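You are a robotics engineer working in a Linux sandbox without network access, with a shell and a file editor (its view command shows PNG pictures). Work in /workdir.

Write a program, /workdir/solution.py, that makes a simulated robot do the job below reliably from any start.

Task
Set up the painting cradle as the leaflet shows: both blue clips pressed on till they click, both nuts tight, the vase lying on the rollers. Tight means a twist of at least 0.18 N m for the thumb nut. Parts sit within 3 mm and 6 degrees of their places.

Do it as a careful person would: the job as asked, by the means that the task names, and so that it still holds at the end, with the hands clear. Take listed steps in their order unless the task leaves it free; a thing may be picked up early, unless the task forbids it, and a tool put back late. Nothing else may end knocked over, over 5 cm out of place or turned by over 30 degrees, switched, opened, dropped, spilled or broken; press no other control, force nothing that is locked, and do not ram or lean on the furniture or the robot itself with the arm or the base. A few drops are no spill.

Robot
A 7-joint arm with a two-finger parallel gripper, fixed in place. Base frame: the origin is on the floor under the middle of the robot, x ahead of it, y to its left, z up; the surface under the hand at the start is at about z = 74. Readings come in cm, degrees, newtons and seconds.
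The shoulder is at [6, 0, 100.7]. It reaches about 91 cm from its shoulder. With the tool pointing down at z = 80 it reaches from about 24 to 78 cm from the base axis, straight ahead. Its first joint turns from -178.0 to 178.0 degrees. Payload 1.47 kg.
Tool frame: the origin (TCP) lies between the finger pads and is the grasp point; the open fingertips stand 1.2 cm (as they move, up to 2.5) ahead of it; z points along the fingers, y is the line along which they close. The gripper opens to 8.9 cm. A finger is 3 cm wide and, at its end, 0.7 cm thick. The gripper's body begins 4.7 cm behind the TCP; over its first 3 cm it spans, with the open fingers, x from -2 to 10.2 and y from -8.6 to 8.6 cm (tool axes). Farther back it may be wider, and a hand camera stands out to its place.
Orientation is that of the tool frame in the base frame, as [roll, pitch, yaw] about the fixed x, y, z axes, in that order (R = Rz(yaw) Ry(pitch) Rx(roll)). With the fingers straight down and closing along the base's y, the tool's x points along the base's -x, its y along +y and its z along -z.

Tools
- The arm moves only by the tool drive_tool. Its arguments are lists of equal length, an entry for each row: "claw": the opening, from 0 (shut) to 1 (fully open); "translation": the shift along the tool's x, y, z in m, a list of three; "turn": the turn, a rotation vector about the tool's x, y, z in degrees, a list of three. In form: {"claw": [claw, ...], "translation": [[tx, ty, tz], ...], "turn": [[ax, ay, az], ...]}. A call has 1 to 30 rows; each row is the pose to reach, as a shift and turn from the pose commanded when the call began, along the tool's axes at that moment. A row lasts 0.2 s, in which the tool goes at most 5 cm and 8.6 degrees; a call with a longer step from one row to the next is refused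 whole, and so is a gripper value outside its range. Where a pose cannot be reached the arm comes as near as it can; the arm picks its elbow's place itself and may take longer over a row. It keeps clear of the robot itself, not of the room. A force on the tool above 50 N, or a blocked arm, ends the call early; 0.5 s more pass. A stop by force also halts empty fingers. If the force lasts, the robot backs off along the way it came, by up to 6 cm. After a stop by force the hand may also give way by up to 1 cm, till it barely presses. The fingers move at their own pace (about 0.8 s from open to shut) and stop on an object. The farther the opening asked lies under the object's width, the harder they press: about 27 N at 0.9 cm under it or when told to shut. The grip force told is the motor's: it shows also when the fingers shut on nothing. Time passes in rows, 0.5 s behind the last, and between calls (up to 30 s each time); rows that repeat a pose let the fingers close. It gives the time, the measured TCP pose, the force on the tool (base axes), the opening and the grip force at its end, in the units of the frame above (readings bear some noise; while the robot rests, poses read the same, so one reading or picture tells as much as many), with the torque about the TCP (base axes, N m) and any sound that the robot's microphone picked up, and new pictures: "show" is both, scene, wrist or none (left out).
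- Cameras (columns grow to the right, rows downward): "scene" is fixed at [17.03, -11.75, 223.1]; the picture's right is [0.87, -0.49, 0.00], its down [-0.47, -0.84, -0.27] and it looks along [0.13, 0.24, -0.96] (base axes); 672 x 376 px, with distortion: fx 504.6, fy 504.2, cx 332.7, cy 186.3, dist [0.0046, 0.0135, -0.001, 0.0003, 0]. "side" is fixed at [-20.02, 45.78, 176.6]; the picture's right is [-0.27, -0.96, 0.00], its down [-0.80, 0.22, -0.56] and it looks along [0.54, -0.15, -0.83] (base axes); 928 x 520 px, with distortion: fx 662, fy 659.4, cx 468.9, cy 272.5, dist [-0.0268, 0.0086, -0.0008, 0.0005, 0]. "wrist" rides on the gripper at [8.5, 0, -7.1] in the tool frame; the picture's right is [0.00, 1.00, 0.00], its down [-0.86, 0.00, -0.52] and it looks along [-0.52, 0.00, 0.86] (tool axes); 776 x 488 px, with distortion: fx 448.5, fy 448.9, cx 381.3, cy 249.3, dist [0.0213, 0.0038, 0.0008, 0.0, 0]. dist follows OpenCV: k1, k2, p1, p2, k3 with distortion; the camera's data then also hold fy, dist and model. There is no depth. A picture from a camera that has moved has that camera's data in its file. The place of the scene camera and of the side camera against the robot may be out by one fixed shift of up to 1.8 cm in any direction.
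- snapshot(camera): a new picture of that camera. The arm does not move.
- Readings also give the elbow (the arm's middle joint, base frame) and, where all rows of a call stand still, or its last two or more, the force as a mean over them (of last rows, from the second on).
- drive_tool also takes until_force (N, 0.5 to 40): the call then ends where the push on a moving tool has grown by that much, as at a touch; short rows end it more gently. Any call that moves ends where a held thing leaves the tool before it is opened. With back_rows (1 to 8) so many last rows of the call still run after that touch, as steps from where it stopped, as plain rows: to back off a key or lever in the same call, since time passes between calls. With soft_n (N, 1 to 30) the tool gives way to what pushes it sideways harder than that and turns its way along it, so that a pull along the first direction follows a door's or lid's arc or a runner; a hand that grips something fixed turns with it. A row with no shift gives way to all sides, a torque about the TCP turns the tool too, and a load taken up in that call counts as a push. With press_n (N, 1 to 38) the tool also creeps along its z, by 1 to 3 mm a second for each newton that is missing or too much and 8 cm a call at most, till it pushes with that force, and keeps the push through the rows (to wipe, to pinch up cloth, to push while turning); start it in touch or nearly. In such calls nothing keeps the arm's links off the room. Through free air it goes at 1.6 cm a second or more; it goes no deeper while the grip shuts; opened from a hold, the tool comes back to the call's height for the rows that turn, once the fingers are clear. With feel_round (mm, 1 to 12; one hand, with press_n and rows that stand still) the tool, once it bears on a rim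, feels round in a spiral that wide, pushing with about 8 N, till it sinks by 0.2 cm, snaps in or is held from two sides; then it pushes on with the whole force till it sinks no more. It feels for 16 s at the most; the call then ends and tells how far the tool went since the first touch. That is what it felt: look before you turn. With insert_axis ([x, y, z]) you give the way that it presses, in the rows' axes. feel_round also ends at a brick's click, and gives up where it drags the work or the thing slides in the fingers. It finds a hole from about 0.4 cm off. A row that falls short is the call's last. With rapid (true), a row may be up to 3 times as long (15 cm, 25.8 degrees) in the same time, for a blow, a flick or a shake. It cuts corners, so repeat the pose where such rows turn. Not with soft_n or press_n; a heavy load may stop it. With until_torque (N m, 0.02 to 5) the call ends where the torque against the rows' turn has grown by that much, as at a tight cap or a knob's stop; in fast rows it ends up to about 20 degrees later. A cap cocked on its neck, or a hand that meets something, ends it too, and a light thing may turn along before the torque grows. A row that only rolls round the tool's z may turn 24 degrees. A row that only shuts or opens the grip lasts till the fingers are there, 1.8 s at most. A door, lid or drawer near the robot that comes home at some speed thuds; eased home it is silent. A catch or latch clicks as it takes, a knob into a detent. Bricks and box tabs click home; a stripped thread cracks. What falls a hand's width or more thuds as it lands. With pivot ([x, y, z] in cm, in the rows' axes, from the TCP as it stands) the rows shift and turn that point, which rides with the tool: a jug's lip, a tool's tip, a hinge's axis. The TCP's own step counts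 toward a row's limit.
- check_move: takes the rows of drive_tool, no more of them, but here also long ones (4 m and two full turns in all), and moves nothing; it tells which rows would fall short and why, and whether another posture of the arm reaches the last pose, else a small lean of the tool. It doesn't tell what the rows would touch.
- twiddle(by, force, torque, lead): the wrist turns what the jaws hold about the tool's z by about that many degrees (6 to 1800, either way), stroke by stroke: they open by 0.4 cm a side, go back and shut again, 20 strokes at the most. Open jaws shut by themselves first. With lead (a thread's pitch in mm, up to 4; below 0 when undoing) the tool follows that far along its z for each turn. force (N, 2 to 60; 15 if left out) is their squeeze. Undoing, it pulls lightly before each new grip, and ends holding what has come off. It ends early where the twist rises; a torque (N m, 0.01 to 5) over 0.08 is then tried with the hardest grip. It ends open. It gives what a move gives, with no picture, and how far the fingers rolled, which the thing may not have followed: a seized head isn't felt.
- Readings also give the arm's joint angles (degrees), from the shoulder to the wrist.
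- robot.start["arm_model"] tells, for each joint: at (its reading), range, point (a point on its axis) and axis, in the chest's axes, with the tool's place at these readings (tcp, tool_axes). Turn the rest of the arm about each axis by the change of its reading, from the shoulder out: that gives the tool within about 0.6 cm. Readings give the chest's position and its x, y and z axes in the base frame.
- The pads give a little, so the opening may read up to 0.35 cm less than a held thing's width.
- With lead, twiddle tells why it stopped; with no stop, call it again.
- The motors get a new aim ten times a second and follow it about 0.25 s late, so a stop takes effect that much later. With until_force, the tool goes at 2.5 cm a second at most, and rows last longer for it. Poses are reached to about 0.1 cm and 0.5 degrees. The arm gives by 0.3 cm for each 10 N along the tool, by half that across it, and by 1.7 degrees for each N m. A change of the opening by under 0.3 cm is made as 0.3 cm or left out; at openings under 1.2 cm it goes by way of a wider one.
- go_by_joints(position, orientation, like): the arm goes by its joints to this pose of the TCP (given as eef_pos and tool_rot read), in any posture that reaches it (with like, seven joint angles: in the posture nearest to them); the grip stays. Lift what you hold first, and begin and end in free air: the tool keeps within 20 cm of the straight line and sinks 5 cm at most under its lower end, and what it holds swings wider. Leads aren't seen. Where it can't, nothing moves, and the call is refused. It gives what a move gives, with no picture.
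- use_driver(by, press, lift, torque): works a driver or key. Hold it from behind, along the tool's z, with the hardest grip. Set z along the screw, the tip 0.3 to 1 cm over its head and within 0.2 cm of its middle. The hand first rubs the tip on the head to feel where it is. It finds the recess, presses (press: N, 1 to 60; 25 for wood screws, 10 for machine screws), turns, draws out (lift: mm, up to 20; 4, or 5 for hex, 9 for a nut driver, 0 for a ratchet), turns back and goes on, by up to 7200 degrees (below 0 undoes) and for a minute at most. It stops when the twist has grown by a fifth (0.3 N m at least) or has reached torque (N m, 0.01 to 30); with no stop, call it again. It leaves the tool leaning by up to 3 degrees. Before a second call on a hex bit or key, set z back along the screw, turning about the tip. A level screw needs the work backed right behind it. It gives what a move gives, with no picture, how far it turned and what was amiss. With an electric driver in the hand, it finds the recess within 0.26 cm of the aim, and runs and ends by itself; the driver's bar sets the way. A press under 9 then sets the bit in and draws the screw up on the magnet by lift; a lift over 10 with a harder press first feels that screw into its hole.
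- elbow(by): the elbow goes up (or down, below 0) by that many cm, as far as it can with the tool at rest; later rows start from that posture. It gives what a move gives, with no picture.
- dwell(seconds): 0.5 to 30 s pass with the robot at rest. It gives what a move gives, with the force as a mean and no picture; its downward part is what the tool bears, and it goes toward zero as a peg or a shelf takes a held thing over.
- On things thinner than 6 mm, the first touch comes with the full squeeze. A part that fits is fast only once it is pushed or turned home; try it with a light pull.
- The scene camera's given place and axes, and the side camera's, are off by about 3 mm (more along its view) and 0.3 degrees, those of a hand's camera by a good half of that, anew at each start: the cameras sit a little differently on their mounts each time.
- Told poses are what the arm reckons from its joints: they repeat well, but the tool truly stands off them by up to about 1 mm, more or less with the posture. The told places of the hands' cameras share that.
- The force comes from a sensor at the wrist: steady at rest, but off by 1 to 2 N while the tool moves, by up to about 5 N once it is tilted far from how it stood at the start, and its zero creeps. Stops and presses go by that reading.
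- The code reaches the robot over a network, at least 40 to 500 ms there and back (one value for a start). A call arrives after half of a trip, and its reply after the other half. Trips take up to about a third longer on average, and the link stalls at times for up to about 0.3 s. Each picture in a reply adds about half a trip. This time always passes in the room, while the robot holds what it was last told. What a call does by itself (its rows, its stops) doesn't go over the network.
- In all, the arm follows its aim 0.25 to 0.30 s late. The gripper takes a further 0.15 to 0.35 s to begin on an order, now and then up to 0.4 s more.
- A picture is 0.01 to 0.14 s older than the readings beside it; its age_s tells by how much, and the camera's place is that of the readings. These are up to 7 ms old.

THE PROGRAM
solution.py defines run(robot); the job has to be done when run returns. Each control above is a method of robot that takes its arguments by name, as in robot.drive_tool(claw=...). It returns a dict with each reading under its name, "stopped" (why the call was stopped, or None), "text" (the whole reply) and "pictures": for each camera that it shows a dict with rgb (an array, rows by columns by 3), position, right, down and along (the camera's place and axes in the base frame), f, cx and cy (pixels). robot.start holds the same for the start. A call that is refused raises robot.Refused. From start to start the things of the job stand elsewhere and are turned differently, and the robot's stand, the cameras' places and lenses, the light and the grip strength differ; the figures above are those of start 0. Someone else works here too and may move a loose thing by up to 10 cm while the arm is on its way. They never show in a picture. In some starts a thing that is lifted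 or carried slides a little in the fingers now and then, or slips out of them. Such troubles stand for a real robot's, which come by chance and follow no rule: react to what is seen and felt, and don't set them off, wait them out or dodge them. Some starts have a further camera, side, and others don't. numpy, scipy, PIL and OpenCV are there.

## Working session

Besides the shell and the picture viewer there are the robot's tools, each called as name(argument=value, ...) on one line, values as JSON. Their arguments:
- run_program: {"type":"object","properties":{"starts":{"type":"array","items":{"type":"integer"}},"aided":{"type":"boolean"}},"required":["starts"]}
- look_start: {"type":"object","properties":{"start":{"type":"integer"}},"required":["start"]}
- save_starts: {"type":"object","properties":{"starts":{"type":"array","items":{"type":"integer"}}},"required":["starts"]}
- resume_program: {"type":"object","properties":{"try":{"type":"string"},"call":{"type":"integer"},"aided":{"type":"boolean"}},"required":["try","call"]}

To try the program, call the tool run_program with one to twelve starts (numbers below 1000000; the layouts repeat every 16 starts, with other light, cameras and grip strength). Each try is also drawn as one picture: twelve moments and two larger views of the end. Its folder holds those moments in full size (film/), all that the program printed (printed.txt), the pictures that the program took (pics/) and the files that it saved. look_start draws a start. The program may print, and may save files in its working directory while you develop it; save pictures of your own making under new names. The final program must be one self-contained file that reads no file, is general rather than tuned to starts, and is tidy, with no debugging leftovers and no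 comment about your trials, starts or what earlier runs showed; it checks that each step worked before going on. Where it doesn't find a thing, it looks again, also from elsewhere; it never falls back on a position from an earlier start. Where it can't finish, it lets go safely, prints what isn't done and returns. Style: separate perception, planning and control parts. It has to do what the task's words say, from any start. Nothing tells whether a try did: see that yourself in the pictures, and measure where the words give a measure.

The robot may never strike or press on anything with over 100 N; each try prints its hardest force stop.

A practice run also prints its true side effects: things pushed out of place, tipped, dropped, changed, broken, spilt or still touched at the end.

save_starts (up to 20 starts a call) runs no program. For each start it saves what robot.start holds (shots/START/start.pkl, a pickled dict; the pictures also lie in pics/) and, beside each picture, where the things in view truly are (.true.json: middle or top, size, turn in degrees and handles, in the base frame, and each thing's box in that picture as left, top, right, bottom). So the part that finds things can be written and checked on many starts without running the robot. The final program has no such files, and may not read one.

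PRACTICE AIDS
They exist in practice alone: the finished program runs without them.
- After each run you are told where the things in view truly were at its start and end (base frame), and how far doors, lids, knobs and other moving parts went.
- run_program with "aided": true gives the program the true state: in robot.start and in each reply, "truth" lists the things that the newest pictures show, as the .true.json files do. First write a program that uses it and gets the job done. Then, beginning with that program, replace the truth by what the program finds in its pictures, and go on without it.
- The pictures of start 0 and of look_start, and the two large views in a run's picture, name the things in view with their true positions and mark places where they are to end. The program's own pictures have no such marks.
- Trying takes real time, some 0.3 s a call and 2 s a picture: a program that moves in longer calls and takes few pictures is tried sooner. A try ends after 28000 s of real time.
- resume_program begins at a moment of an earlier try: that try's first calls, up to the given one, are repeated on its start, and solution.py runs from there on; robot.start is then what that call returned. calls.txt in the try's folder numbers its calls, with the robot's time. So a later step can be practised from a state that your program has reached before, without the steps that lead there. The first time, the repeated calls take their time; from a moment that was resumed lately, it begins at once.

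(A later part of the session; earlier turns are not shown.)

```bash
cd /workdir; cat src/45_fallen.py src/65_scout.py
```

```text
# ======================================================================
# Perception: a part that lies in any pose
# ======================================================================

VOXEL, FACINGS, HIGHEST_FOOT = 0.4, 16, 9.2
FALLEN_RADIUS = 10.5


def certainty(part):
    """By how much a fit's score passes a false one's. Steel and glass show weakly; shadows pass for black."""
    return part.score - {PILLAR: 0.42, VASE: 0.45, NUT: 0.64}.get(part.kind, GOOD_SCORE)


def orientations(kind):
    """Turns that cover the ways a part can lie, finely enough for its size."""
    half = np.ptp(kind.tipped_edges.start, axis=0) / 2
    lever = norm(half)

    def steps(radius, last):
        return np.arange(0, last + 1, 90 / np.ceil(max(1.7 * radius, 3)))

    if kind.axis is not None:
        tilts = [(pitch, 0) for pitch in steps(lever, 90 if kind in (ROLLER, PILLAR) else 180)]
    elif kind is REST:
        tilts = itertools.product(steps(0.7 * lever, 35), (0, 30, -30, 60, -60, 90))
    else:
        tilts = [(pitch, roll) for pitch in steps(0.85 * lever, 90)
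                 for roll in steps(norm(half[1:]) * np.cos(np.radians(pitch)), 359 * (pitch < 89))]
    return [frame(yaw=yaw, pitch=pitch, roll=roll) for pitch, roll in tilts for yaw in steps(1.15 * lever, 359)]


def edge_evidence(view, colour):
    """For each way that an edge may face: how well each pixel suits the outline of a thing of this colour."""
    smooth = cv2.GaussianBlur(view.rgb, (0, 0), 1.0)
    dx, dy = cv2.Sobel(smooth, -1, 1, 0, scale=0.3), cv2.Sobel(smooth, -1, 0, 1, scale=0.3)
    grid = np.stack(np.meshgrid(*map(np.arange, view.size)), axis=-1)
    for angle in np.arange(FACINGS) * 2 * np.pi / FACINGS:
        x, y = np.cos(angle), np.sin(angle)
        slope = excess(norm(dx * x + dy * y, axis=2) - 1.2 * norm(dy * x - dx * y, axis=2), 0)
        inside, outside = (sample(view.likeness(colour), grid + side * np.array([x, y])) for side in (-3, 3))
        merit = slope / (slope + 5 + 0.05 * smooth.mean(axis=2)) * inside * (1 - 0.6 * outside)
        merit = cv2.GaussianBlur(np.minimum(merit / 0.25, 1).astype(np.float32), (0, 0), 1.2)
        yield sum(cv2.dilate(merit, disc(radius)) for radius in (3, 6, 9)) / 3


def outline_votes(kind, views, world, centre, radius):
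    """For each way that a part may be turned, the place near a centre where the views suit it best."""
    edges = kind.tipped_edges
    lengths = norm(edges.end - edges.start, axis=1)
    marks = np.interp(np.arange(0.2, lengths.sum(), 0.45), np.r_[0, np.cumsum(lengths)], np.arange(len(lengths) + 1))
    which, share = marks.astype(int), marks[:, None] % 1
    points = edges.start[which] * (1 - share) + edges.end[which] * share - kind.middle
    along, left, right = unit(edges.end - edges.start)[which], edges.left[which], edges.right[which]
    convex = dot(np.cross(left, right), along) > 0
    skin = (kind.skin - kind.middle)[np.linspace(0, len(kind.skin) - 1, 30).astype(int)]

    size = norm(kind.corners - kind.middle, axis=1).max() + VOXEL
    across = np.arange(-radius - size, radius + size, VOXEL)
    heights = np.arange(-VOXEL, HIGHEST_FOOT + 2 * size + VOXEL, VOXEL)
    voxels = np.stack(np.meshgrid(heights, across, across, indexing="ij")[::-1], axis=-1).reshape(-1, len(across), 3)
    voxels += [*centre[:2], world.table.z]
    strides = len(across) ** np.arange(3)
    solids, slabs = world.screens().near(centre, radius + size + 8), np.array_split(voxels, 40)
    taken = np.concatenate([solids.distance(slab) < -0.3 for slab in slabs]).ravel() * np.int16(250)
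    votes = []
    for view in views:
        pixels = np.concatenate([view.project(slab).astype(np.float32) for slab in slabs])
        shown = view.frames(pixels) & (sample(view.open_area(NOTHING), pixels) > 0.5)
        votes.append([np.where(shown, 100 * sample(evidence, pixels), 30).astype(np.uint8).ravel()
                      for evidence in edge_evidence(view, kind.colour)])

    voxels, count = voxels.reshape(-1, 3), int(HIGHEST_FOOT / VOXEL) * strides[2]
    outside = (norm(voxels[:count, :2] - centre[:2], axis=1) > radius) * np.int16(20000)
    for turn in orientations(kind):
        first = int(round(1 - apply(turn, kind.corners - kind.middle)[:, 2].min() / VOXEL)) * strides[2]
        total, offsets = -outside, first + np.round(apply(turn, points) / VOXEL).astype(int) @ strides
        for view, facings in zip(views, votes):
            to_camera = view.pose[:3, :3].T @ turn[:3, :3]
            eye = (view.eye - centre) @ turn[:3, :3] - points
            rim = np.flatnonzero(convex & ((dot(left, eye) > 0) != (dot(right, eye) > 0)))
            rim = rim[np.linspace(0, len(rim) - 1, 20).astype(int)]
            normals = np.cross(along[rim], eye[rim]) * np.sign(dot(left, eye))[rim, None] @ to_camera.T
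            for offset, facing in zip(offsets[rim], np.round(heading(normals.T) * FACINGS / 360).astype(int)):
                votes_here = facings[facing % FACINGS][max(offset, 0):][:count]
                total[:len(votes_here)] += votes_here
        for offset in first + np.round(apply(turn, skin) / VOXEL).astype(int) @ strides:
            taken_here = taken[max(offset, 0):][:count]
            total[:len(taken_here)] -= taken_here
        best = total.argmax()
        yield Part(kind, frame(*voxels[first + best]) @ turn @ frame(*-kind.middle), total[best] / (2000 * len(views)))


def levelled(part, views, blockers):
    """The part set exactly into the stance that it nearly has, if it has one."""
    for stance in part.kind.stances:
        if part.tilt_from(stance) < 4:
            ups = equivalents(part.kind, stance)[:, 2, :3] @ part.pose[:3, :3].T
            turn = np.degrees(np.cross(ups[ups[:, 2].argmax()], UP))
            pose = frame(*part.middle) @ nudge([0, 0, 0, *turn]) @ shifted(part.pose, *-part.middle)
            level = refit(Part(part.kind, pose), views, blockers, 0.3, ANY_HEIGHT)
            return level if level.score > part.score - 0.06 else part
    return part


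def hollow_shows(part, views, z, radius, rim):
    """How much darker than its rim the middle of a round part's end is; 0 if no view faces that end."""
    out, shares = part.pose[:3, 2] * np.sign(z - part.kind.middle[2]), []
    rings = apply(part.pose, np.array([circle(radius, z), circle(rim, z)]))
    for view in views:
        if unit(view.eye - rings[0, 0]) @ out > 0.35 and view.sees(rings[1]).all():
            inner, outer = np.median(sample(view.rgb.mean(axis=2), view.project(rings)), axis=1)
            shares.append(1 - (inner + 1) / (outer + 1))
    return np.median(shares) - 0.2 if shares else 0.0


def cup_hollow(cup, views):
    return hollow_shows(cup, views, 4.8, 1.1, 1.71)


def right_way_round(part, views, blockers):
    """The part or its mirror image, where their outlines are alike: a hollow or the vase's neck tells."""
    mirrors = {VASE: (4.55, lambda vase: refit(Part(GLASS, vase.pose), views, blockers, 0.2, [0.03] * 6).score),
               NUT: (1.5, lambda nut: hollow_shows(nut, views, 0.0, 0.12, 0.8)),
               CUP: (4.8, lambda cup: cup_hollow(cup, views))}
    if part.kind not in mirrors:
        return part
    length, evidence = mirrors[part.kind]
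    mirrored = refit(Part(part.kind, part.pose @ frame(z=length, roll=180)), views, blockers, 0.3, FREE)
    return max(part, mirrored, key=evidence)


def find_fallen(kind, views, world, centre, last=None):
    """A part of this kind that lies near a centre, in whatever pose or still as it was last; or None."""
    votes = sorted(outline_votes(kind, views, world, centre, FALLEN_RADIUS), key=lambda part: -part.score)
    tries = [next(part for part in votes if part.pose[2, 2] > 0.999)]
    for part in votes[:300]:
        if len(tries) < 14 and all(part.miss(other) > 0.8 or part.pose[2, :3] @ other.pose[2, :3] < 0
                                   for other in tries):
            tries.append(part)
    blockers, ground = world.screens(), world.changed(gone=world.of(LEAFLET)).obstacles()
    fits = [refit(refit(part, views, blockers, 0.7, FREE), views, blockers, 0.3, FREE) for part in tries]
    stood = [Part(kind, frame(*part.middle, heading(part.pose[:3, 0])) @ frame(*-kind.middle))
             for part in sorted(fits, key=lambda part: -part.score)[:2]]
    fits += [refit(part, views, blockers, 0.7, ANY_HEIGHT) for part in tries[:1] + stood]
    fits = [right_way_round(part, views, blockers) for part in fits if certainty(part) > -0.05]
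    if last and (same := refit(last, views, blockers, 0.5)).score > 0.8 * last.score:
        fits.append(replace(right_way_round(same, views, blockers) if kind is CUP else same, confirmed=True))

    def rests(part):
        skin = apply(part.pose, kind.skin)
        return (ground.distance(skin).min() < 0.5 and (blockers + world.table.solids).distance(skin).min() > -0.55
                and all(holder.solids.distance(part.middle) > -0.2 for holder in world.holders()))

    def known(part):
        return any(twin.kind is kind and norm(twin.middle - part.middle) < 1.2 for twin in world.parts())

    good = [part for part in fits if (part.confirmed or certainty(part) > 0) and rests(part) and not known(part)]
    if not good:
        return None
    best = max(good, key=lambda part: part.score + 0.15 * np.log(part.shown) + 0.1 * part.confirmed
               + 0.05 * (part.pose[2, 2] > 0.99))
    return best if best.confirmed else levelled(best, views, blockers)


def colour_spots(kind, views, world):
    """Spots on the table where the views show a kind's colour; first those that nothing known explains."""
    screen = world.solids(world.parts(world.of(LEAFLET)))
    cells, plan = colour_map(kind.colour, 1.5, views, world.table, screen, margin=1.0)
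    known = world.solids() + BOARD.at(world.base.pose)
    twins = sum((part.solids for part in world.parts() if part.kind is kind), NOTHING)
    merit = cv2.GaussianBlur(plan * np.where(known.distance(cells) < 1, 0.4, 1), (0, 0), 0.9 / CELL)
    merit *= twins.distance(cells) > 2
    while merit.max() > 0.08:
        spot = cells[np.unravel_index(merit.argmax(), merit.shape)]
        merit[norm(cells - spot, axis=2) < 10] = 0
        yield spot


# ======================================================================
# The job: looking about
# ======================================================================

OVERVIEW = (38.0, 125.0, 0.0, 45.0, 0.0)
TABLE_SPOTS = [(-42, -10), (-42, 12), (-20, 12), (-20, -12), (0, -12), (20, -12), (20, 12), (42, 12), (42, -10)]


class Missing(Exception):
    """A thing cannot be found, however the camera looks for it."""


class Scout:
    """Takes the camera about and keeps the world up to date."""

    def __init__(self, arm, camera):
        self.arm, self.camera, self.world = arm, camera, None

    def look(self, wishes):
        """Views from as many of the wanted places as the arm gets to; see plan_look."""
        views = []
        for wish in wishes:
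            try:
                self.arm.opening = FULL_OPENING
                self.arm.go(plan_look(self.world, self.camera.mount, **wish), self.world)
                views.append(self.camera.view())
            except Trouble as trouble:
                print(f"a view is left out: {trouble}")
        if len(views) < 2:
            raise Trouble("the camera does not get to see enough")
        return views

    def look_round(self, target, distance=28, slant=35):
        return self.look(dict(target=target, distance=distance, roll=roll, slant=slant * (roll != 0), side=180 - roll)
                         for roll in (115, 42, 0, -42, -115))

    def scan(self, distance, **wishes):
        return self.look(dict(target=apply(self.world.table.pose, [x, y, 0]), distance=distance, **wishes)
                         for x, y in TABLE_SPOTS)

    def overview(self):
        """Finds the table and the leaflet from high above, near the robot."""
        arm, camera = self.arm, self.camera
        arm.move(shifted(arm.pose, z=max(118 - arm.pose[2, 3], 0.1)))
        start = polar(arm.aim)
        start[5] = arm.joints[6] + wrap(start[5] - arm.joints[6])
        arm.follow(sweep(start, np.r_[start[0], OVERVIEW]))
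        arm.raise_elbow()
        picture = camera.picture()
        camera.light = measure_light(picture)
        views = [camera.view(picture)]
        for aside in (0, -30, 30, 0):
            middle = find_table(views, TABLE_HEIGHT).pose[:3, 3]
            arm.follow(sweep(polar(arm.aim), np.r_[heading(middle - SHOULDER) + aside, OVERVIEW]))
            views.append(camera.view())
        self.world = World(find_table(views, TABLE_HEIGHT))
        self.world.things += find(LEAFLET, 1, views, self.world)
        return views

    def find_base(self, views):
        """Finds the base, measures it from close by and learns the camera's error from that."""
        world = self.world
        for attempt in range(3):
            found = find(BASE, 1, views, replace(world, base=None, done=[]))
            if found:
                world.base, = found
                close = self.look_round(apply(world.base.pose, [0, 0, BASE_TOP]), 30, 25)
                blockers = world.solids(without=[world.base])
                self.camera.error, world.base = calibrate(world.base, close, blockers)
                if refit(world.base, close, blockers, 0.2).score > GOOD_SCORE:
                    return close
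            views = self.scan(50, slant=15 * attempt)
        raise Missing("the cradle's base is nowhere to be seen")

    def survey(self):
        views = self.overview()
        close, world = self.find_base(views), self.world
        for view in views:
            view.pose = view.told @ nudge(self.camera.error)
        views += self.scan(44)
        world.table = find_table(views, world.base.pose[2, 3])
        world.things = [refit(leaflet, views + close, NOTHING) for leaflet in world.things]
        take_stock(world, views)
        if world.missing():
            take_stock(world, views + self.scan(36, slant=25))

    def look_for(self, kind, spot, last=None):
        """Looks round a spot for a part in any pose, and sees how the things near it stand now."""
        world, spot = self.world, np.r_[spot[:2], self.world.table.z + 1.5]
        views = self.look_round(spot)
        review(world, views)
        take_stock(world, views, (CHEEK_TRAY, ROLLER_TRAY))
        return find_fallen(kind, views, world, spot, last), views

    def sightings(self, kind, last):
        """Looks for a part where it was last, then wherever its colour shows, then from other sides."""
        world = self.world
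        if last:
            part, views = self.look_for(kind, last.middle, last)
            yield part
            for spot in itertools.islice(colour_spots(kind, views, world), 2):
                yield self.look_for(kind, spot)[0]
        for wishes in (dict(slant=20), dict(slant=30, roll=90, side=90)):
            views = self.scan(36, **wishes)
            for spot in itertools.islice(colour_spots(kind, views, world), 3):
                yield self.look_for(kind, spot)[0]
            yield from find(kind, 1, views, world)

    def search(self, kind, last=None):
        """Finds a missing part. A weak sighting, or one that has misled before, counts only if none is better."""
        best, most = None, -np.inf
        for part in filter(None, self.sightings(kind, last)):
            doubts = sum(norm(pose[:3, 3] - part.middle) < 3 for pose in self.world.failed)
            if (merit := certainty(part) + 0.2 * part.confirmed - 0.15 * doubts) > most:
                best, most = part, merit
            if most > 0.07:
                break
        if not best:
            raise Missing(f"the {kind.name} is nowhere to be seen")
        self.world.things.append(best)

    def account_for(self, kind):
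        """Finds what has gone missing, and makes sure that a part of this kind is at hand."""
        world = self.world
        if world.base.score < LEAST_SCORE:
            self.find_base(self.look_round(world.base.middle, 40, 25))
        for _ in range(4):
            if world.lost:
                if world.lost[0].kind.holds and world.lost[0].kind in world.missing():
                    self.search(world.lost[0].kind, world.lost[0])
                world.lost.pop(0)
        if not world.of(kind):
            self.search(kind)

    def inspect(self, steps, views):
        """Sees whether the parts of these steps sit in their places. One that is seen not to is loose again."""
        world = self.world
        base = refit(world.base, views, world.screens(without=[world.base]), 0.5)
        world.base = base if base.score > GOOD_SCORE else world.base
        for step in steps:
            meant = world.fitted(step)
            blockers = world.screens(without=[step])
            seen = fit_in_place(meant, views, blockers)
            if step.kind is CUP:
                seen = right_way_round(seen, views, blockers)
            fine = seen.sits_as(meant) and seen.score > LEAST_SCORE
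            if not fine and (certainty(seen) > 0 or seen.shown > 100):
                world.done.remove(step)
                if certainty(seen) > 0:
                    world.things.append(replace(seen, confirmed=True))
                else:
                    world.lost.append(meant)

    def check(self, step):
        """After a part is let go: a glance, and a close look from all sides if that leaves a doubt.

        The rollers and the vase always get the close look, as nothing centres them lengthwise,
        and so does what lies loose beside them.
        """
        world, meant = self.world, self.world.fitted(step)
        if step.kind not in (ROLLER, VASE):
            views = [self.camera.view()]
            seen = refit(meant, views, world.screens(without=[step]), 0.5)
            fine = seen.score > GOOD_SCORE and seen.miss(meant) < 0.3
            if fine and (step.kind is not CUP or cup_hollow(seen, views) > 0):
                return
        beside = {ROLLER: ROLLER, VASE: CUP}.get(step.kind)
        self.inspect([other for other in world.done if other is step or other.kind is beside],
                     self.look_round(meant.middle))
```

```bash
cd /workdir; ls runs/043_start402 | head; cat tmp/lg.sh; cat tmp/ov.py; grep -n "" runs/043_start402/log.txt | sed -n '1,5p' | cut -c1-200; tmp/lg.sh 043_start402 250 60 200
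```

```text
calls.txt
cam.pkl
film
film.png
log.txt
meta.pkl
pics
printed.txt
solution.py
#!/bin/bash
# lg.sh RUN [from-call] [lines] [width]: compact log
d=/workdir/runs/$1; [ -d $d ] || d=$(ls -d /workdir/runs/$1* | tail -1)
awk -v f="${2:-0}" 'match($0,/[#@][0-9]+/){n=substr($0,RSTART+1,RLENGTH-1)+0} n>=f' $d/log.txt | sed -e 's/the force on the tool changed by as much as was asked.*got/FORCE/' -e 's/ J\[[^]]*\]//' -e "s/'until_force'/uf/" -e 's/ drive / d/' | cut -c1-${4:-200} | head -${3:-60}
"""ov.py RUN call... : pictures with the truth's edges drawn"""
from ld import *
def loadrun(run):
    D=load(run); c,l,e,mount=pickle.load(open(f'/workdir/runs/{run}/cam.pkl','rb')); L=Light(c,l)
    return {m['n']:(m,mkview(m,p,L,e)) for m,p in D},mount
def true_parts(m): return [part_of(t) for t in m['truth'] or [] if t['name'] in NAMES and (t['tilt']<3)]
if __name__=='__main__':
    D,mount=loadrun(sys.argv[1]); ims=[]; ns=[int(a) for a in sys.argv[2:] if a.isdigit()]
    size=(776,488) if len(ns)<=4 else (517,325) if len(ns)<=9 else (388,244)
    for n in ns:
        m,v=D[n]; ims.append(crop(v,[] if 'raw' in sys.argv else [(p.kind,p.pose) for p in true_parts(m) if p.kind is not LEAFLET],size,text=str(n),box_=1))
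    sheet(ims,cols=1552//size[0])
1:> survey @0
2:  #1 drive 6  t2 p[41.36,20.8,117.99] r[180.0,0.0,180.0] F[0.1,-0.3,0.1] w8.88 g0.0 J[65,-11,-30,92,-5,98,-145] 
3:  #2 drive 17  t6 p[39.92,20.01,121.73] r[157.4,-7.9,101.9] F[1.0,-0.5,-0.1] w8.88 g0.0 J[50,-32,-12,112,-10,75,-62] 
4:  #3 drive 16  t10 p[38.8,19.26,124.97] r[179.8,-44.8,30.8] F[1.2,-0.7,-0.5] w8.88 g0.0 J[32,-46,-1,128,-1,53,1] 
5:  #5 drive 2  t11 p[39.3,18.2,124.96] r[179.9,-45.3,28.7] F[1.3,-0.4,-0.7] w8.88 g0.1 J[31,-47,-1,129,-2,53,1] 
  #250 d6  t704 p[40.77,33.06,92.92] r[-180.0,0.3,-47.5] F[-0.3,-0.4,0.0] w3.83 g0.1 
> take @250 thumb nut cost1.6 lean0/0 open5.1/3.9
  #251 d23  t711 p[43.46,-7.79,83.84] r[179.8,0.2,-18.0] F[-0.6,-0.2,0.2] w5.16 g0.2 
    @252 sight thumb nut s0.82 n55 d[ 0.05 -0.04 -0.   -0.    0.    0.  ] err[ 0.   -0.08  0.13] -0.0 tilt0
  #253 d2  t712 p[43.55,-7.77,82.8] r[179.8,0.2,-18.0] F[-0.2,-0.1,-0.2] w5.16 g0.0 
  #254 d20 {uf: 8} t716 p[43.53,-7.81,76.81] r[-179.7,0.0,-18.0] F[-0.3,-0.5,0.0] w5.16 g0.1 
    @255 sight thumb nut s0.63 n83 d[-0.05 -0.02  0.   -0.    0.   -0.  ] err[-0.05 -0.1   0.13] -0.0 tilt0
  #256 d1  t719 p[43.53,-7.8,76.8] r[-179.7,0.0,-18.0] F[-0.2,-0.3,0.2] w2.57 g16.5 
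    @257 take thumb nut s0.54 n62 d[-0.12 -0.09 -0.   -0.   -0.    0.  ] err[-0.03 -0.1   0.13] -0.0 tilt0
  #258 d6 {uf: 15} t721 p[43.6,-7.78,79.78] r[-179.7,0.0,-18.0] F[-0.5,-0.4,0.2] w2.57 g17.2 
> put @258 thumb nut cost1.6 lean0/0 open5.1/3.9
  #259 d17  t725 p[40.95,11.01,89.37] r[180.0,-0.2,-89.8] F[-0.6,-0.4,0.3] w2.57 g16.3 
    @260 INHAND thumb nut off[ 0.02 -0.07  0.1 ] tilt0 
    @260 sight_base cradle base s0.93 n296 d[-0.04 -0.02  0.   -0.   -0.    0.03] err[-0.04 -0.02  0.18] 0.1 tilt0
  #261 d2  t726 p[40.95,11.0,89.38] r[180.0,-0.2,-89.7] F[-0.5,-0.3,0.0] w2.57 g16.2 
  #262 d14 {uf: 8} t729 p[40.88,11.0,86.54] r[179.9,-0.2,-89.7] F[-2.5,-0.5,-0.8] w2.57 g16.3 stopped in row 12: FORCE
    @262 insert SHORT [-0.07  0.04  0.74] True
> tighten @262
  #263 twidd 0 {'by': 1080,'lead': 1.0,'torque': 0.3} t748 p[40.9,11.05,86.51] r[179.6,-0.2,40.1] F[-0.5,-0.3,0.2] w0.0 g22.4 fingers rolled: 50.0 | strokes: 1 | stopped: the grip shut on nothing
    @263 tighten RESULT False
  #264 d1  t750 p[40.9,11.05,86.51] r[179.6,-0.2,40.1] F[-0.4,-0.3,0.1] w4.0 g0.0 
  #265 d6  t752 p[40.85,11.05,93.53] r[179.6,-0.3,40.1] F[-0.5,-0.3,0.3] w4.0 g0.0 
! put @265 Trouble: the thumb nut is not fast
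!! thumb nut: the thumb nut is not fast
> search @265 thumb nut thumb nut
> look_for @265 thumb nut [40.8 11.  84. ] thumb nut
  #266 d15  t756 p[40.46,7.21,92.72] r[-178.0,0.8,-34.4] F[-0.4,-0.2,0.2] w8.88 g0.1 
  #267 d14  t760 p[39.88,4.06,92.0] r[180.0,3.9,-97.6] F[-0.5,-0.6,0.2] w8.88 g0.1 
    @268 NEWPLACE thumb nut [40.1, -38.7, 75.0] yaw-90.0 tilt90
  #269 d19  t764 p[47.24,8.03,92.02] r[179.9,3.8,-24.6] F[-0.6,-0.3,0.5] w8.88 g0.0 
  #271 d15  t768 p[41.82,11.22,93.45] r[-179.8,-16.2,17.4] F[-0.1,-0.8,0.2] w8.88 g0.1 
  #273 d15  t772 p[44.36,17.04,92.0] r[-179.9,3.9,59.4] F[-0.5,0.0,0.4] w8.88 g0.0 
  #275 d19  t776 p[36.05,16.19,91.95] r[-179.9,3.8,132.5] F[-0.1,-0.3,0.3] w8.88 g0.1 
    @276 review 0s ['thumb nut']
    @276 find_fallen 5s None
> look_for @276 thumb nut [51.   9.9 75.6]
  #277 d23  t787 p[43.51,10.6,91.96] r[179.9,-0.9,12.2] F[-0.1,-0.5,0.4] w8.88 g0.0 
  #278 d23  t792 p[49.46,3.05,91.98] r[-179.9,4.0,-102.5] F[-0.6,-0.4,0.0] w8.88 g0.1 
  #280 d19  t796 p[57.13,6.42,92.0] r[179.9,3.6,-29.7] F[-0.6,-0.6,0.3] w8.88 g0.1 
  #282 d17  t801 p[47.51,9.11,93.05] r[-179.7,-31.3,11.9] F[-0.1,-1.0,-0.1] w8.88 g0.1 
  #284 d17  t805 p[55.09,15.58,92.04] r[-179.8,3.8,54.2] F[-0.7,-0.4,0.2] w8.88 g0.1 
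  #286 d19  t810 p[46.74,15.48,91.95] r[-180.0,3.7,127.3] F[-0.4,-0.4,-0.1] w8.88 g0.1 
    @287 review 0s ['thumb nut']
    @287 find_fallen 5s None
  #288 d24  t821 p[41.39,59.47,99.1] r[-179.8,-36.3,59.0] F[0.7,-0.6,-0.8] w8.88 g0.1 
  #290 d14  t824 p[62.47,54.86,97.59] r[-156.9,-36.1,4.1] F[0.7,-0.9,-0.6] w8.88 g0.0 
  #292 d11  t827 p[61.7,39.19,99.13] r[-179.9,-36.2,35.0] F[0.5,-1.1,-0.8] w8.88 g0.1 
  #294 d14  t831 p[38.73,38.05,99.1] r[179.9,-36.3,49.5] F[0.8,-0.8,-0.5] w8.88 g0.1 
  #296 d12  t834 p[37.47,19.47,99.15] r[-179.9,-36.2,31.6] F[0.9,-0.5,-0.2] w8.88 g0.1 
  #298 d15  t838 p[37.98,-6.35,97.85] r[-156.5,-32.7,-8.6] F[0.6,-0.3,-0.5] w8.88 g0.1 
  #300 d14  t842 p[60.69,2.3,99.1] r[-179.8,-36.1,2.3] F[0.6,-0.7,0.0] w8.88 g0.2 
  #302 d12  t845 p[60.9,-17.76,99.18] r[-180.0,-36.2,-17.9] F[0.5,-0.6,0.5] w8.88 g0.1 
  #304 d13  t848 p[39.26,-16.8,99.15] r[-180.0,-36.4,-27.1] F[0.1,-0.6,0.3] w8.88 g0.1 
> look_for @305 thumb nut [51.   9.9 75.6]
  #306 d25  t855 p[49.48,3.04,92.03] r[-179.8,3.8,-102.5] F[-0.5,-0.3,-0.2] w8.88 g0.1 
  #308 d19  t859 p[57.05,6.44,92.01] r[179.8,3.8,-29.9] F[-0.5,-0.3,-0.1] w8.88 g0.1 
  #310 d17  t863 p[47.42,9.05,93.01] r[-179.9,-31.0,12.1] F[0.3,-0.9,-0.4] w8.88 g0.0 
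  #312 d17  t868 p[55.01,15.57,91.98] r[-180.0,3.7,54.5] F[-0.2,-0.6,0.0] w8.88 g0.0 
  #314 d19  t872 p[46.79,15.48,92.0] r[-179.7,3.7,127.5] F[-0.2,-0.3,0.0] w8.88 g0.0 
    @315 review 0s ['thumb nut']
```

```bash
cd /workdir; cat src/70_job.py
```

```text
# ======================================================================
# The job: taking, fitting and fastening
# ======================================================================

TRIES = 16
THREAD_PITCH, THREAD_TURNS, NUT_TORQUE = 1.0, 6, 0.3


class Job:
    def __init__(self, robot):
        self.arm = Arm(robot)
        self.camera = Camera(self.arm)
        self.scout = Scout(self.arm, self.camera)
        self.steps = leaflet_steps()
        self.transfer = None    # what is being done with the part in the hand

    @property
    def world(self):
        return self.scout.world

    def approach(self, pose, via):
        """Goes to the place from where the tool is to make for a pose. If it cannot, later plans shun that pose."""
        try:
            self.arm.go(via, self.world)
        except Trouble as trouble:
            self.world.failed += [pose] * 2 * (not isinstance(trouble, Slipped))
            raise

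    # ---- taking a part

    def sight(self, part, slack, share):
        """A fresh fit of the part that is to be taken. Trouble if it shows less than a share as well as before."""
        others = self.world.screens(without=[self.transfer.part])
        seen = refit(part, [self.camera.view()], others, slack)
        shows = seen.score > max(share * part.score, 0.25)
        if not (shows or self.transfer.part.confirmed):
            raise Trouble(f"the {part.kind.name} does not show where it was")
        known_better = self.transfer.part.confirmed or part.kind is VASE
        return seen if shows and (not known_better or norm(seen.middle - part.middle) > 0.5) else part

    def take(self, transfer):
        arm, world, part, kind = self.arm, self.world, transfer.part, transfer.part.kind
        arm.opening = transfer.opening
        self.approach(transfer.source @ transfer.grasp, transfer.source @ transfer.grasp @ frame(z=-BACK_OFF))
        hover = arm.aim
        try:
            seen = self.sight(Part(kind, transfer.source, part.score), 0.6, 0.65)
            grasp = seen.pose @ transfer.grasp
            arm.move(grasp @ frame(z=-BACK_OFF + 1))
            if not arm.is_at(grasp, 0.35 if arm.probe(grasp, 8) else 0.5):
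                raise Trouble(f"the fingers were held up on the way to the {kind.name}")
            watched = kind is not VASE and self.camera.looks_down_on(seen.middle)
            if watched and norm(self.sight(seen, 0.4, 0.55).middle - seen.middle) > 0.4:
                raise Trouble(f"the {kind.name} has moved")
            arm.close_on(transfer.width)
        except Trouble:
            world.lose(part)
            world.failed += [transfer.source @ transfer.grasp] * part.confirmed
            arm.open(transfer.opening)
            arm.move(hover, 1.5)
            raise
        world.things.remove(part)
        gripped = Part(kind, arm.pose @ inv(transfer.grasp))
        miss = seen.middle - gripped.middle
        gripped = Part(kind, shifted(gripped.pose, *miss - arm.pose[:3, 1] * (miss @ arm.pose[:3, 1])))
        if watched and not part.confirmed:
            gripped = refit(gripped, [self.camera.view()], world.screens(), 0.3, SQUARED)
        arm.load = Part(kind, inv(arm.pose) @ gripped.pose, part.score)

    def lift(self, transfer):
        arm = self.arm
        grasp = arm.aim
        if arm.probe(shifted(grasp, z=transfer.lift), 15, 0.5):
            arm.move(grasp, 1.0)
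            self.world.lost.append(Part(arm.load.kind, arm.pose @ arm.load.pose))
            self.world.failed.append(grasp)
            self.let_go(transfer.opening)
            raise Trouble(f"the {transfer.part.kind.name} is caught on something")

    # ---- putting it down

    def let_go(self, opening):
        self.arm.open(opening)
        self.arm.move(self.arm.aim @ frame(z=-BACK_OFF), 1.5)

    def tow(self, transfer):
        arm, world = self.arm, self.world
        shift = transfer.goal[:3, 3] - transfer.source[:3, 3]
        world.towed = True
        arm.probe(shifted(arm.aim, *shift), 12)
        shift = (arm.pose @ arm.load.pose - transfer.source)[:2, 3]
        world.things = world.changed(transfer.towed, [Part(thing.kind, shifted(thing.pose, *shift), thing.score)
                                                      for thing in transfer.towed + [transfer.part]]).things
        self.let_go(transfer.release)

    def shove(self, shove):
        arm, world = self.arm, self.world
        arm.open(0)
        arm.go(shifted(shove.start, z=5), world)
        world.lose(shove.part)
        if not arm.probe(shove.start, 6):
            arm.probe(shifted(shove.start, *shove.shift), 10)
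            world.lost[-1] = Part(shove.part.kind, shifted(shove.part.pose, *(arm.pose - shove.start)[:2, 3]))
            arm.move(shifted(arm.aim, *-unit(shove.shift)), 0.5)
        arm.move(shifted(arm.aim, z=6), 1.5)

    def pull(self, pull):
        arm, world = self.arm, self.world
        arm.opening = FULL_OPENING
        arm.go(pull.start @ frame(z=-BACK_OFF), world)
        world.lose(pull.part)
        if not arm.probe(pull.start, 6):
            arm.open(pull.width - SQUEEZE)
            arm.probe(shifted(pull.start, *pull.shift), 10)
            world.lost[-1] = Part(pull.part.kind, shifted(pull.part.pose, *(arm.pose - pull.start)[:2, 3]))
        self.let_go(FULL_OPENING)

    def set_down(self, transfer):
        arm = self.arm
        tool = transfer.goal @ inv(arm.load.pose)
        self.approach(tool, shifted(tool, z=CLEAR_LIFT))
        arm.probe(shifted(tool, z=-0.6), 5, 0.2)
        part = Part(arm.load.kind, transfer.goal, arm.load.score)
        rests = part.corners[:, 2].min() < self.world.table.z + 0.2
        (self.world.things if rests else self.world.lost).append(part)
        self.let_go(transfer.release)

    def sight_base(self):
        """The base as a fresh picture past the load shows it. Trouble if it has moved much."""
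        arm, world = self.arm, self.world
        blockers = world.screens(without=[world.base]) + arm.load.solids.at(arm.pose).grown(0.1)
        base = refit(world.base, [self.camera.view()], blockers, 0.5, STEADY)
        if base.shown < 100:
            return world.base
        if base.score < LEAST_SCORE or gap(base.pose, world.base.pose) > 0.8:
            world.base.score = 0.0
            raise Trouble("the base does not show where it was")
        return base

    def insert(self, step, seat):
        """Lowers the load into its guides; tells whether it is well inside them."""
        arm, kind = self.arm, step.kind
        arm.move(shifted(seat, z=step.travel + HOVER))
        arm.probe(shifted(seat, z=-0.6), 4 if kind is VASE else 8)
        if arm.pose[2, 3] - seat[2, 3] > (0.8 if kind is NUT else 0.3) and kind is not VASE:
            arm.feel_in(9 if kind in (NUT, CLIP) else 18, 3)
        return arm.pose[2, 3] - seat[2, 3] < min(step.travel - 0.2, 1.0)

    def put(self, transfer):
        arm, world, step, kind = self.arm, self.world, transfer.step, transfer.part.kind
        place, snaps = inv(world.base.pose) @ transfer.goal, arm.snaps
        seat = transfer.goal @ inv(arm.load.pose)
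        self.approach(seat, shifted(seat, z=step.travel + HOVER))
        for base in (world.base, self.sight_base()):
            seat = base.pose @ place @ inv(arm.load.pose)
            if self.insert(step, seat) or arm.snaps > snaps:
                break
            arm.move(shifted(seat, z=step.travel + HOVER), 1.0)
        else:
            raise Trouble(f"the {kind.name} does not go into its place")
        if kind is CLIP and arm.snaps == snaps:
            arm.opening = transfer.width - FIRM_SQUEEZE
            arm.drive([arm.aim])
            arm.probe(shifted(seat, z=-1.2), 35, 0.1)
        fast = self.tighten() if kind is NUT else arm.snaps > snaps
        world.done.append(step)
        if kind not in (CLIP, NUT):
            self.let_go(transfer.release)
            return self.scout.check(step)
        try:
            self.let_go(transfer.release)
            if not (fast or kind is CLIP and (fast := self.press(world.fitted(step)))):
                raise Trouble(f"the {kind.name} is not fast")
        finally:
            if not fast:
                world.done.remove(step)
                world.lost.append(world.fitted(step))

    # ---- fastening

    def press(self, clip):
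        """Presses on a clip with the tips of the shut fingers; tells whether it snapped."""
        arm, touch, snaps = self.arm, plan_press(clip, self.world), self.arm.snaps
        arm.open(0)
        arm.go(shifted(touch, z=3), self.world)
        arm.probe(shifted(touch, z=-0.5), 6)
        arm.probe(shifted(arm.aim, z=-1.6), 30, 0.1)
        if arm.snaps == snaps:
            arm.move(shifted(touch, z=0.6), 0.5)
            arm.feel_in(36, 2)
        arm.move(shifted(touch, z=5), 1.0)
        return arm.snaps > snaps

    def tighten(self):
        """Runs a nut down its stud; tells whether it came tight. One that binds early is undone."""
        arm, rolled = self.arm, 0.0
        while rolled < 2 * 360 * THREAD_TURNS:
            rolled += max(arm.twiddle(1080, lead=THREAD_PITCH, torque=NUT_TORQUE), 100)
            if "twist" in (arm.stopped or ""):
                if rolled > 0.75 * 360 * THREAD_TURNS:
                    return True
                arm.twiddle(-min(rolled + 360, 1800), lead=-THREAD_PITCH)
                break
            if arm.width < 1:
                break
        return False

    # ---- the steps

    def carry_out(self, transfer):
        self.transfer = transfer
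        self.take(transfer)
        if transfer.towed:
            return self.tow(transfer)
        self.lift(transfer)
        if transfer.step:
            self.put(transfer)
        else:
            self.set_down(transfer)

    def empty_hand(self):
        """After a trouble: puts down what the hand still holds, or notes where it lost it."""
        arm = self.arm
        if arm.load and arm.grip:
            self.set_down(plan_setting_down(self.transfer, arm.pose @ arm.load.pose, self.world))
        elif arm.load:
            self.world.lost.append(Part(arm.load.kind, arm.pose @ arm.load.pose))
            arm.open(self.transfer.release)
            arm.move(shifted(arm.aim, z=5))

    def advance(self, step):
        """Does the next thing that a step needs."""
        world = self.world
        self.empty_hand()
        self.scout.account_for(step.kind)
        for part in world.of(step.kind):
            if step.kind not in (CLIP, NUT) and part.sits_as(world.fitted(step)):
                world.things.remove(part)
                return world.done.append(step)
        move = plan_step(step, world)
        if move is None:
            for part in world.of(step.kind):
                world.failed.append(frame(*part.middle))
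                world.lose(part)
            raise Trouble(f"the hand does not get at the {step.kind.name}")
        if isinstance(move, Shove):
            return self.pull(move) if move.width else self.shove(move)
        return self.carry_out(move)

    def undone(self):
        return [step for step in self.steps if not self.world or step not in self.world.done]

    def assemble(self):
        tries = Counter()
        while self.undone():
            step = self.undone()[0]
            tries[step] += 1
            if tries[step] > TRIES:
                raise Trouble(f"the {step.kind.name} could not be fitted")
            try:
                self.advance(step)
            except Trouble as trouble:
                print(f"{step.kind.name}: {trouble}")

    def withdraw(self):
        """Leaves the hand empty and well above everything."""
        for _ in range(3):
            try:
                self.empty_hand()
                return self.arm.travel(aloft(self.arm.aim, self.world), self.world)
            except Trouble as trouble:
                print(f"withdrawing: {trouble}")


def run(robot):
    job = Job(robot)
    try:
        job.scout.survey()
        job.assemble()
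    except Exception as trouble:    # whatever it is, the hand still has to let go and withdraw
        print(f"Stopped: {trouble}")
    if job.transfer:
        job.withdraw()
    left = [step.kind.name for step in job.undone()]
    print(f"Not done: {', '.join(left)}" if left else "The cradle is set up.")
```

```bash
cd /workdir/tmp; export OMP_NUM_THREADS=1 OPENBLAS_NUM_THREADS=1; python ov.py 043_start402 303 305 260 268 raw; cat wl.py; cat ../runs/043_start402/printed.txt | tail -5; cd ..; tmp/lg.sh 043_start402 235 18 200; tmp/lg.sh 043_start402 315 80 120 | grep -v '#'
```

```text
import sys,pickle,importlib,time,numpy as np
sys.path.insert(0,'/workdir/tmp')
from sol import *
np.set_printoptions(precision=1,suppress=True,linewidth=200)
KINDS={k.name:k for k in (BASE,PAN,CHEEK,ROLLER,CLIP,PILLAR,REST,NUT,CUP,VASE,LEAFLET,ROLLER_TRAY,CHEEK_TRAY)}
STEPS=leaflet_steps()
def load(run,n):
    m=[x for x in pickle.load(open(f'/workdir/runs/{run}/meta.pkl','rb')) if x['world'] and x['n']<=n][-1]
    tp,half,bp,things,done=m['world']
    return World(Table(tp,half),Part(BASE,bp),[Part(KINDS[k],p,s) for k,p,s in things],[STEPS[i] for i in done])
def say(r):
    if r is None: return '-'
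    if isinstance(r,Shove): return f'{"pull" if r.width else "shove"}{r.shift[:2]} w{r.width} lean{lean(r.start):.0f}'
    return f"{'put' if r.step else 'move'} {r.part.kind.name.split()[-1]} w{r.width:.1f} lean{lean(r.source@r.grasp):.0f} c{r.cost:.1f}"
Stopped: the thumb nut is nowhere to be seen
Not done: thumb nut, brush cup, vase
notes [265, 391, 392]
  #235 d2  t529 p[51.64,-13.49,82.82] r[179.9,-0.1,18.1] F[-0.2,-0.5,0.0] w5.13 g0.0 
  #236 d20 {uf: 8} t533 p[51.65,-13.49,76.85] r[179.9,-0.1,18.1] F[-0.7,-0.6,0.4] w5.13 g0.1 
    @237 sight thumb nut s0.53 n83 d[ 0.1   0.03 -0.   -0.    0.    0.  ] err[0.14 0.01 0.13] -0.0 tilt0
  #238 d1  t536 p[51.68,-13.49,76.86] r[179.9,-0.1,18.1] F[-0.6,-0.6,0.3] w2.51 g16.4 
    @239 take thumb nut s0.44 n47 d[-0.03  0.1  -0.    0.   -0.    0.  ] err[-0.    0.09  0.13] -0.0 tilt0
  #240 d6 {uf: 15} t538 p[51.66,-13.46,79.83] r[179.9,-0.1,18.1] F[-0.6,-0.3,-0.4] w2.51 g17.1 
> put @240 thumb nut cost1.5 lean0/0 open5.1/3.9
  #241 d18  t542 p[33.65,8.39,84.16] r[-179.7,0.1,56.4] F[-0.4,-0.1,-0.1] w2.51 g16.9 
  #242 d17  t546 p[40.9,33.04,89.51] r[179.9,-0.1,90.3] F[-0.4,-0.6,-0.2] w2.51 g15.9 
    @243 INHAND thumb nut off[0.01 0.1  0.18] tilt0 
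    @243 sight_base cradle base s0.87 n234 d[-0.01  0.02  0.    0.   -0.   -0.02] err[-0.    0.02  0.18] 0.1 tilt0
  #244 d2  t548 p[40.9,33.02,89.51] r[179.9,-0.1,90.3] F[-0.5,-0.4,-0.2] w2.51 g16.4 
  #245 d15 {uf: 8} t551 p[40.82,33.02,86.46] r[180.0,-0.1,90.3] F[-0.5,0.1,0.5] w2.51 g16.7 stopped in row 13: FORCE
    @245 insert SHORT [-0.06 -0.02  0.6 ] True
> tighten @245
  #246 twidd 0 {'by': 1080,'lead': 1.0,'torque': 0.3} t614 p[40.83,33.0,86.2] r[179.6,-0.1,-90.2] F[-0.4,-0.5,-0.3] w3.83 g0.0 fingers rolled: 1080.0 | strokes: 7
  #247 twidd 0 {'by': 1080,'lead': 1.0,'torque': 0.3} t677 p[40.85,32.98,85.97] r[179.7,0.4,-110.5] F[-0.5,-0.3,0.0] w3.83 g0.1 fingers rolled: 920.0 | strokes: 6
  #248 twidd 0 {'by': 1080,'lead': 1.0,'torque': 0.3} t702 p[40.73,33.07,85.91] r[-180.0,0.3,-47.5] F[-0.4,-0.2,0.2] w3.83 g0.1 fingers rolled: 133.0 | strokes: 3 | stopped: the twist at the wrist ros
    @315 review 0s ['thumb nut']
    @315 find_fallen 5s None
> look_for @315 thumb nut [81.  -7.5 75.6]
    @327 review 0s ['thumb nut']
    @327 find_fallen 5s None
> look_for @327 thumb nut [41.4  6.3 75.6]
    @339 review 0s ['thumb nut']
    @339 find_fallen 5s None
    @339 find thumb nut []
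> look_for @358 thumb nut [81.  -8.1 75.6]
    @369 review 0s ['thumb nut']
    @369 find_fallen 5s None
> look_for @369 thumb nut [51.   9.9 75.6]
    @380 review 0s ['thumb nut']
    @380 find_fallen 5s None
> look_for @380 thumb nut [56.1 21.  75.6]
    @391 review 0s ['thumb nut']
    @391 find_fallen 6s None
    @391 find thumb nut []
!! Stopped: the thumb nut is nowhere to be seen
!! Not done: thumb nut, brush cup, vase
cpu 89.146339885
```

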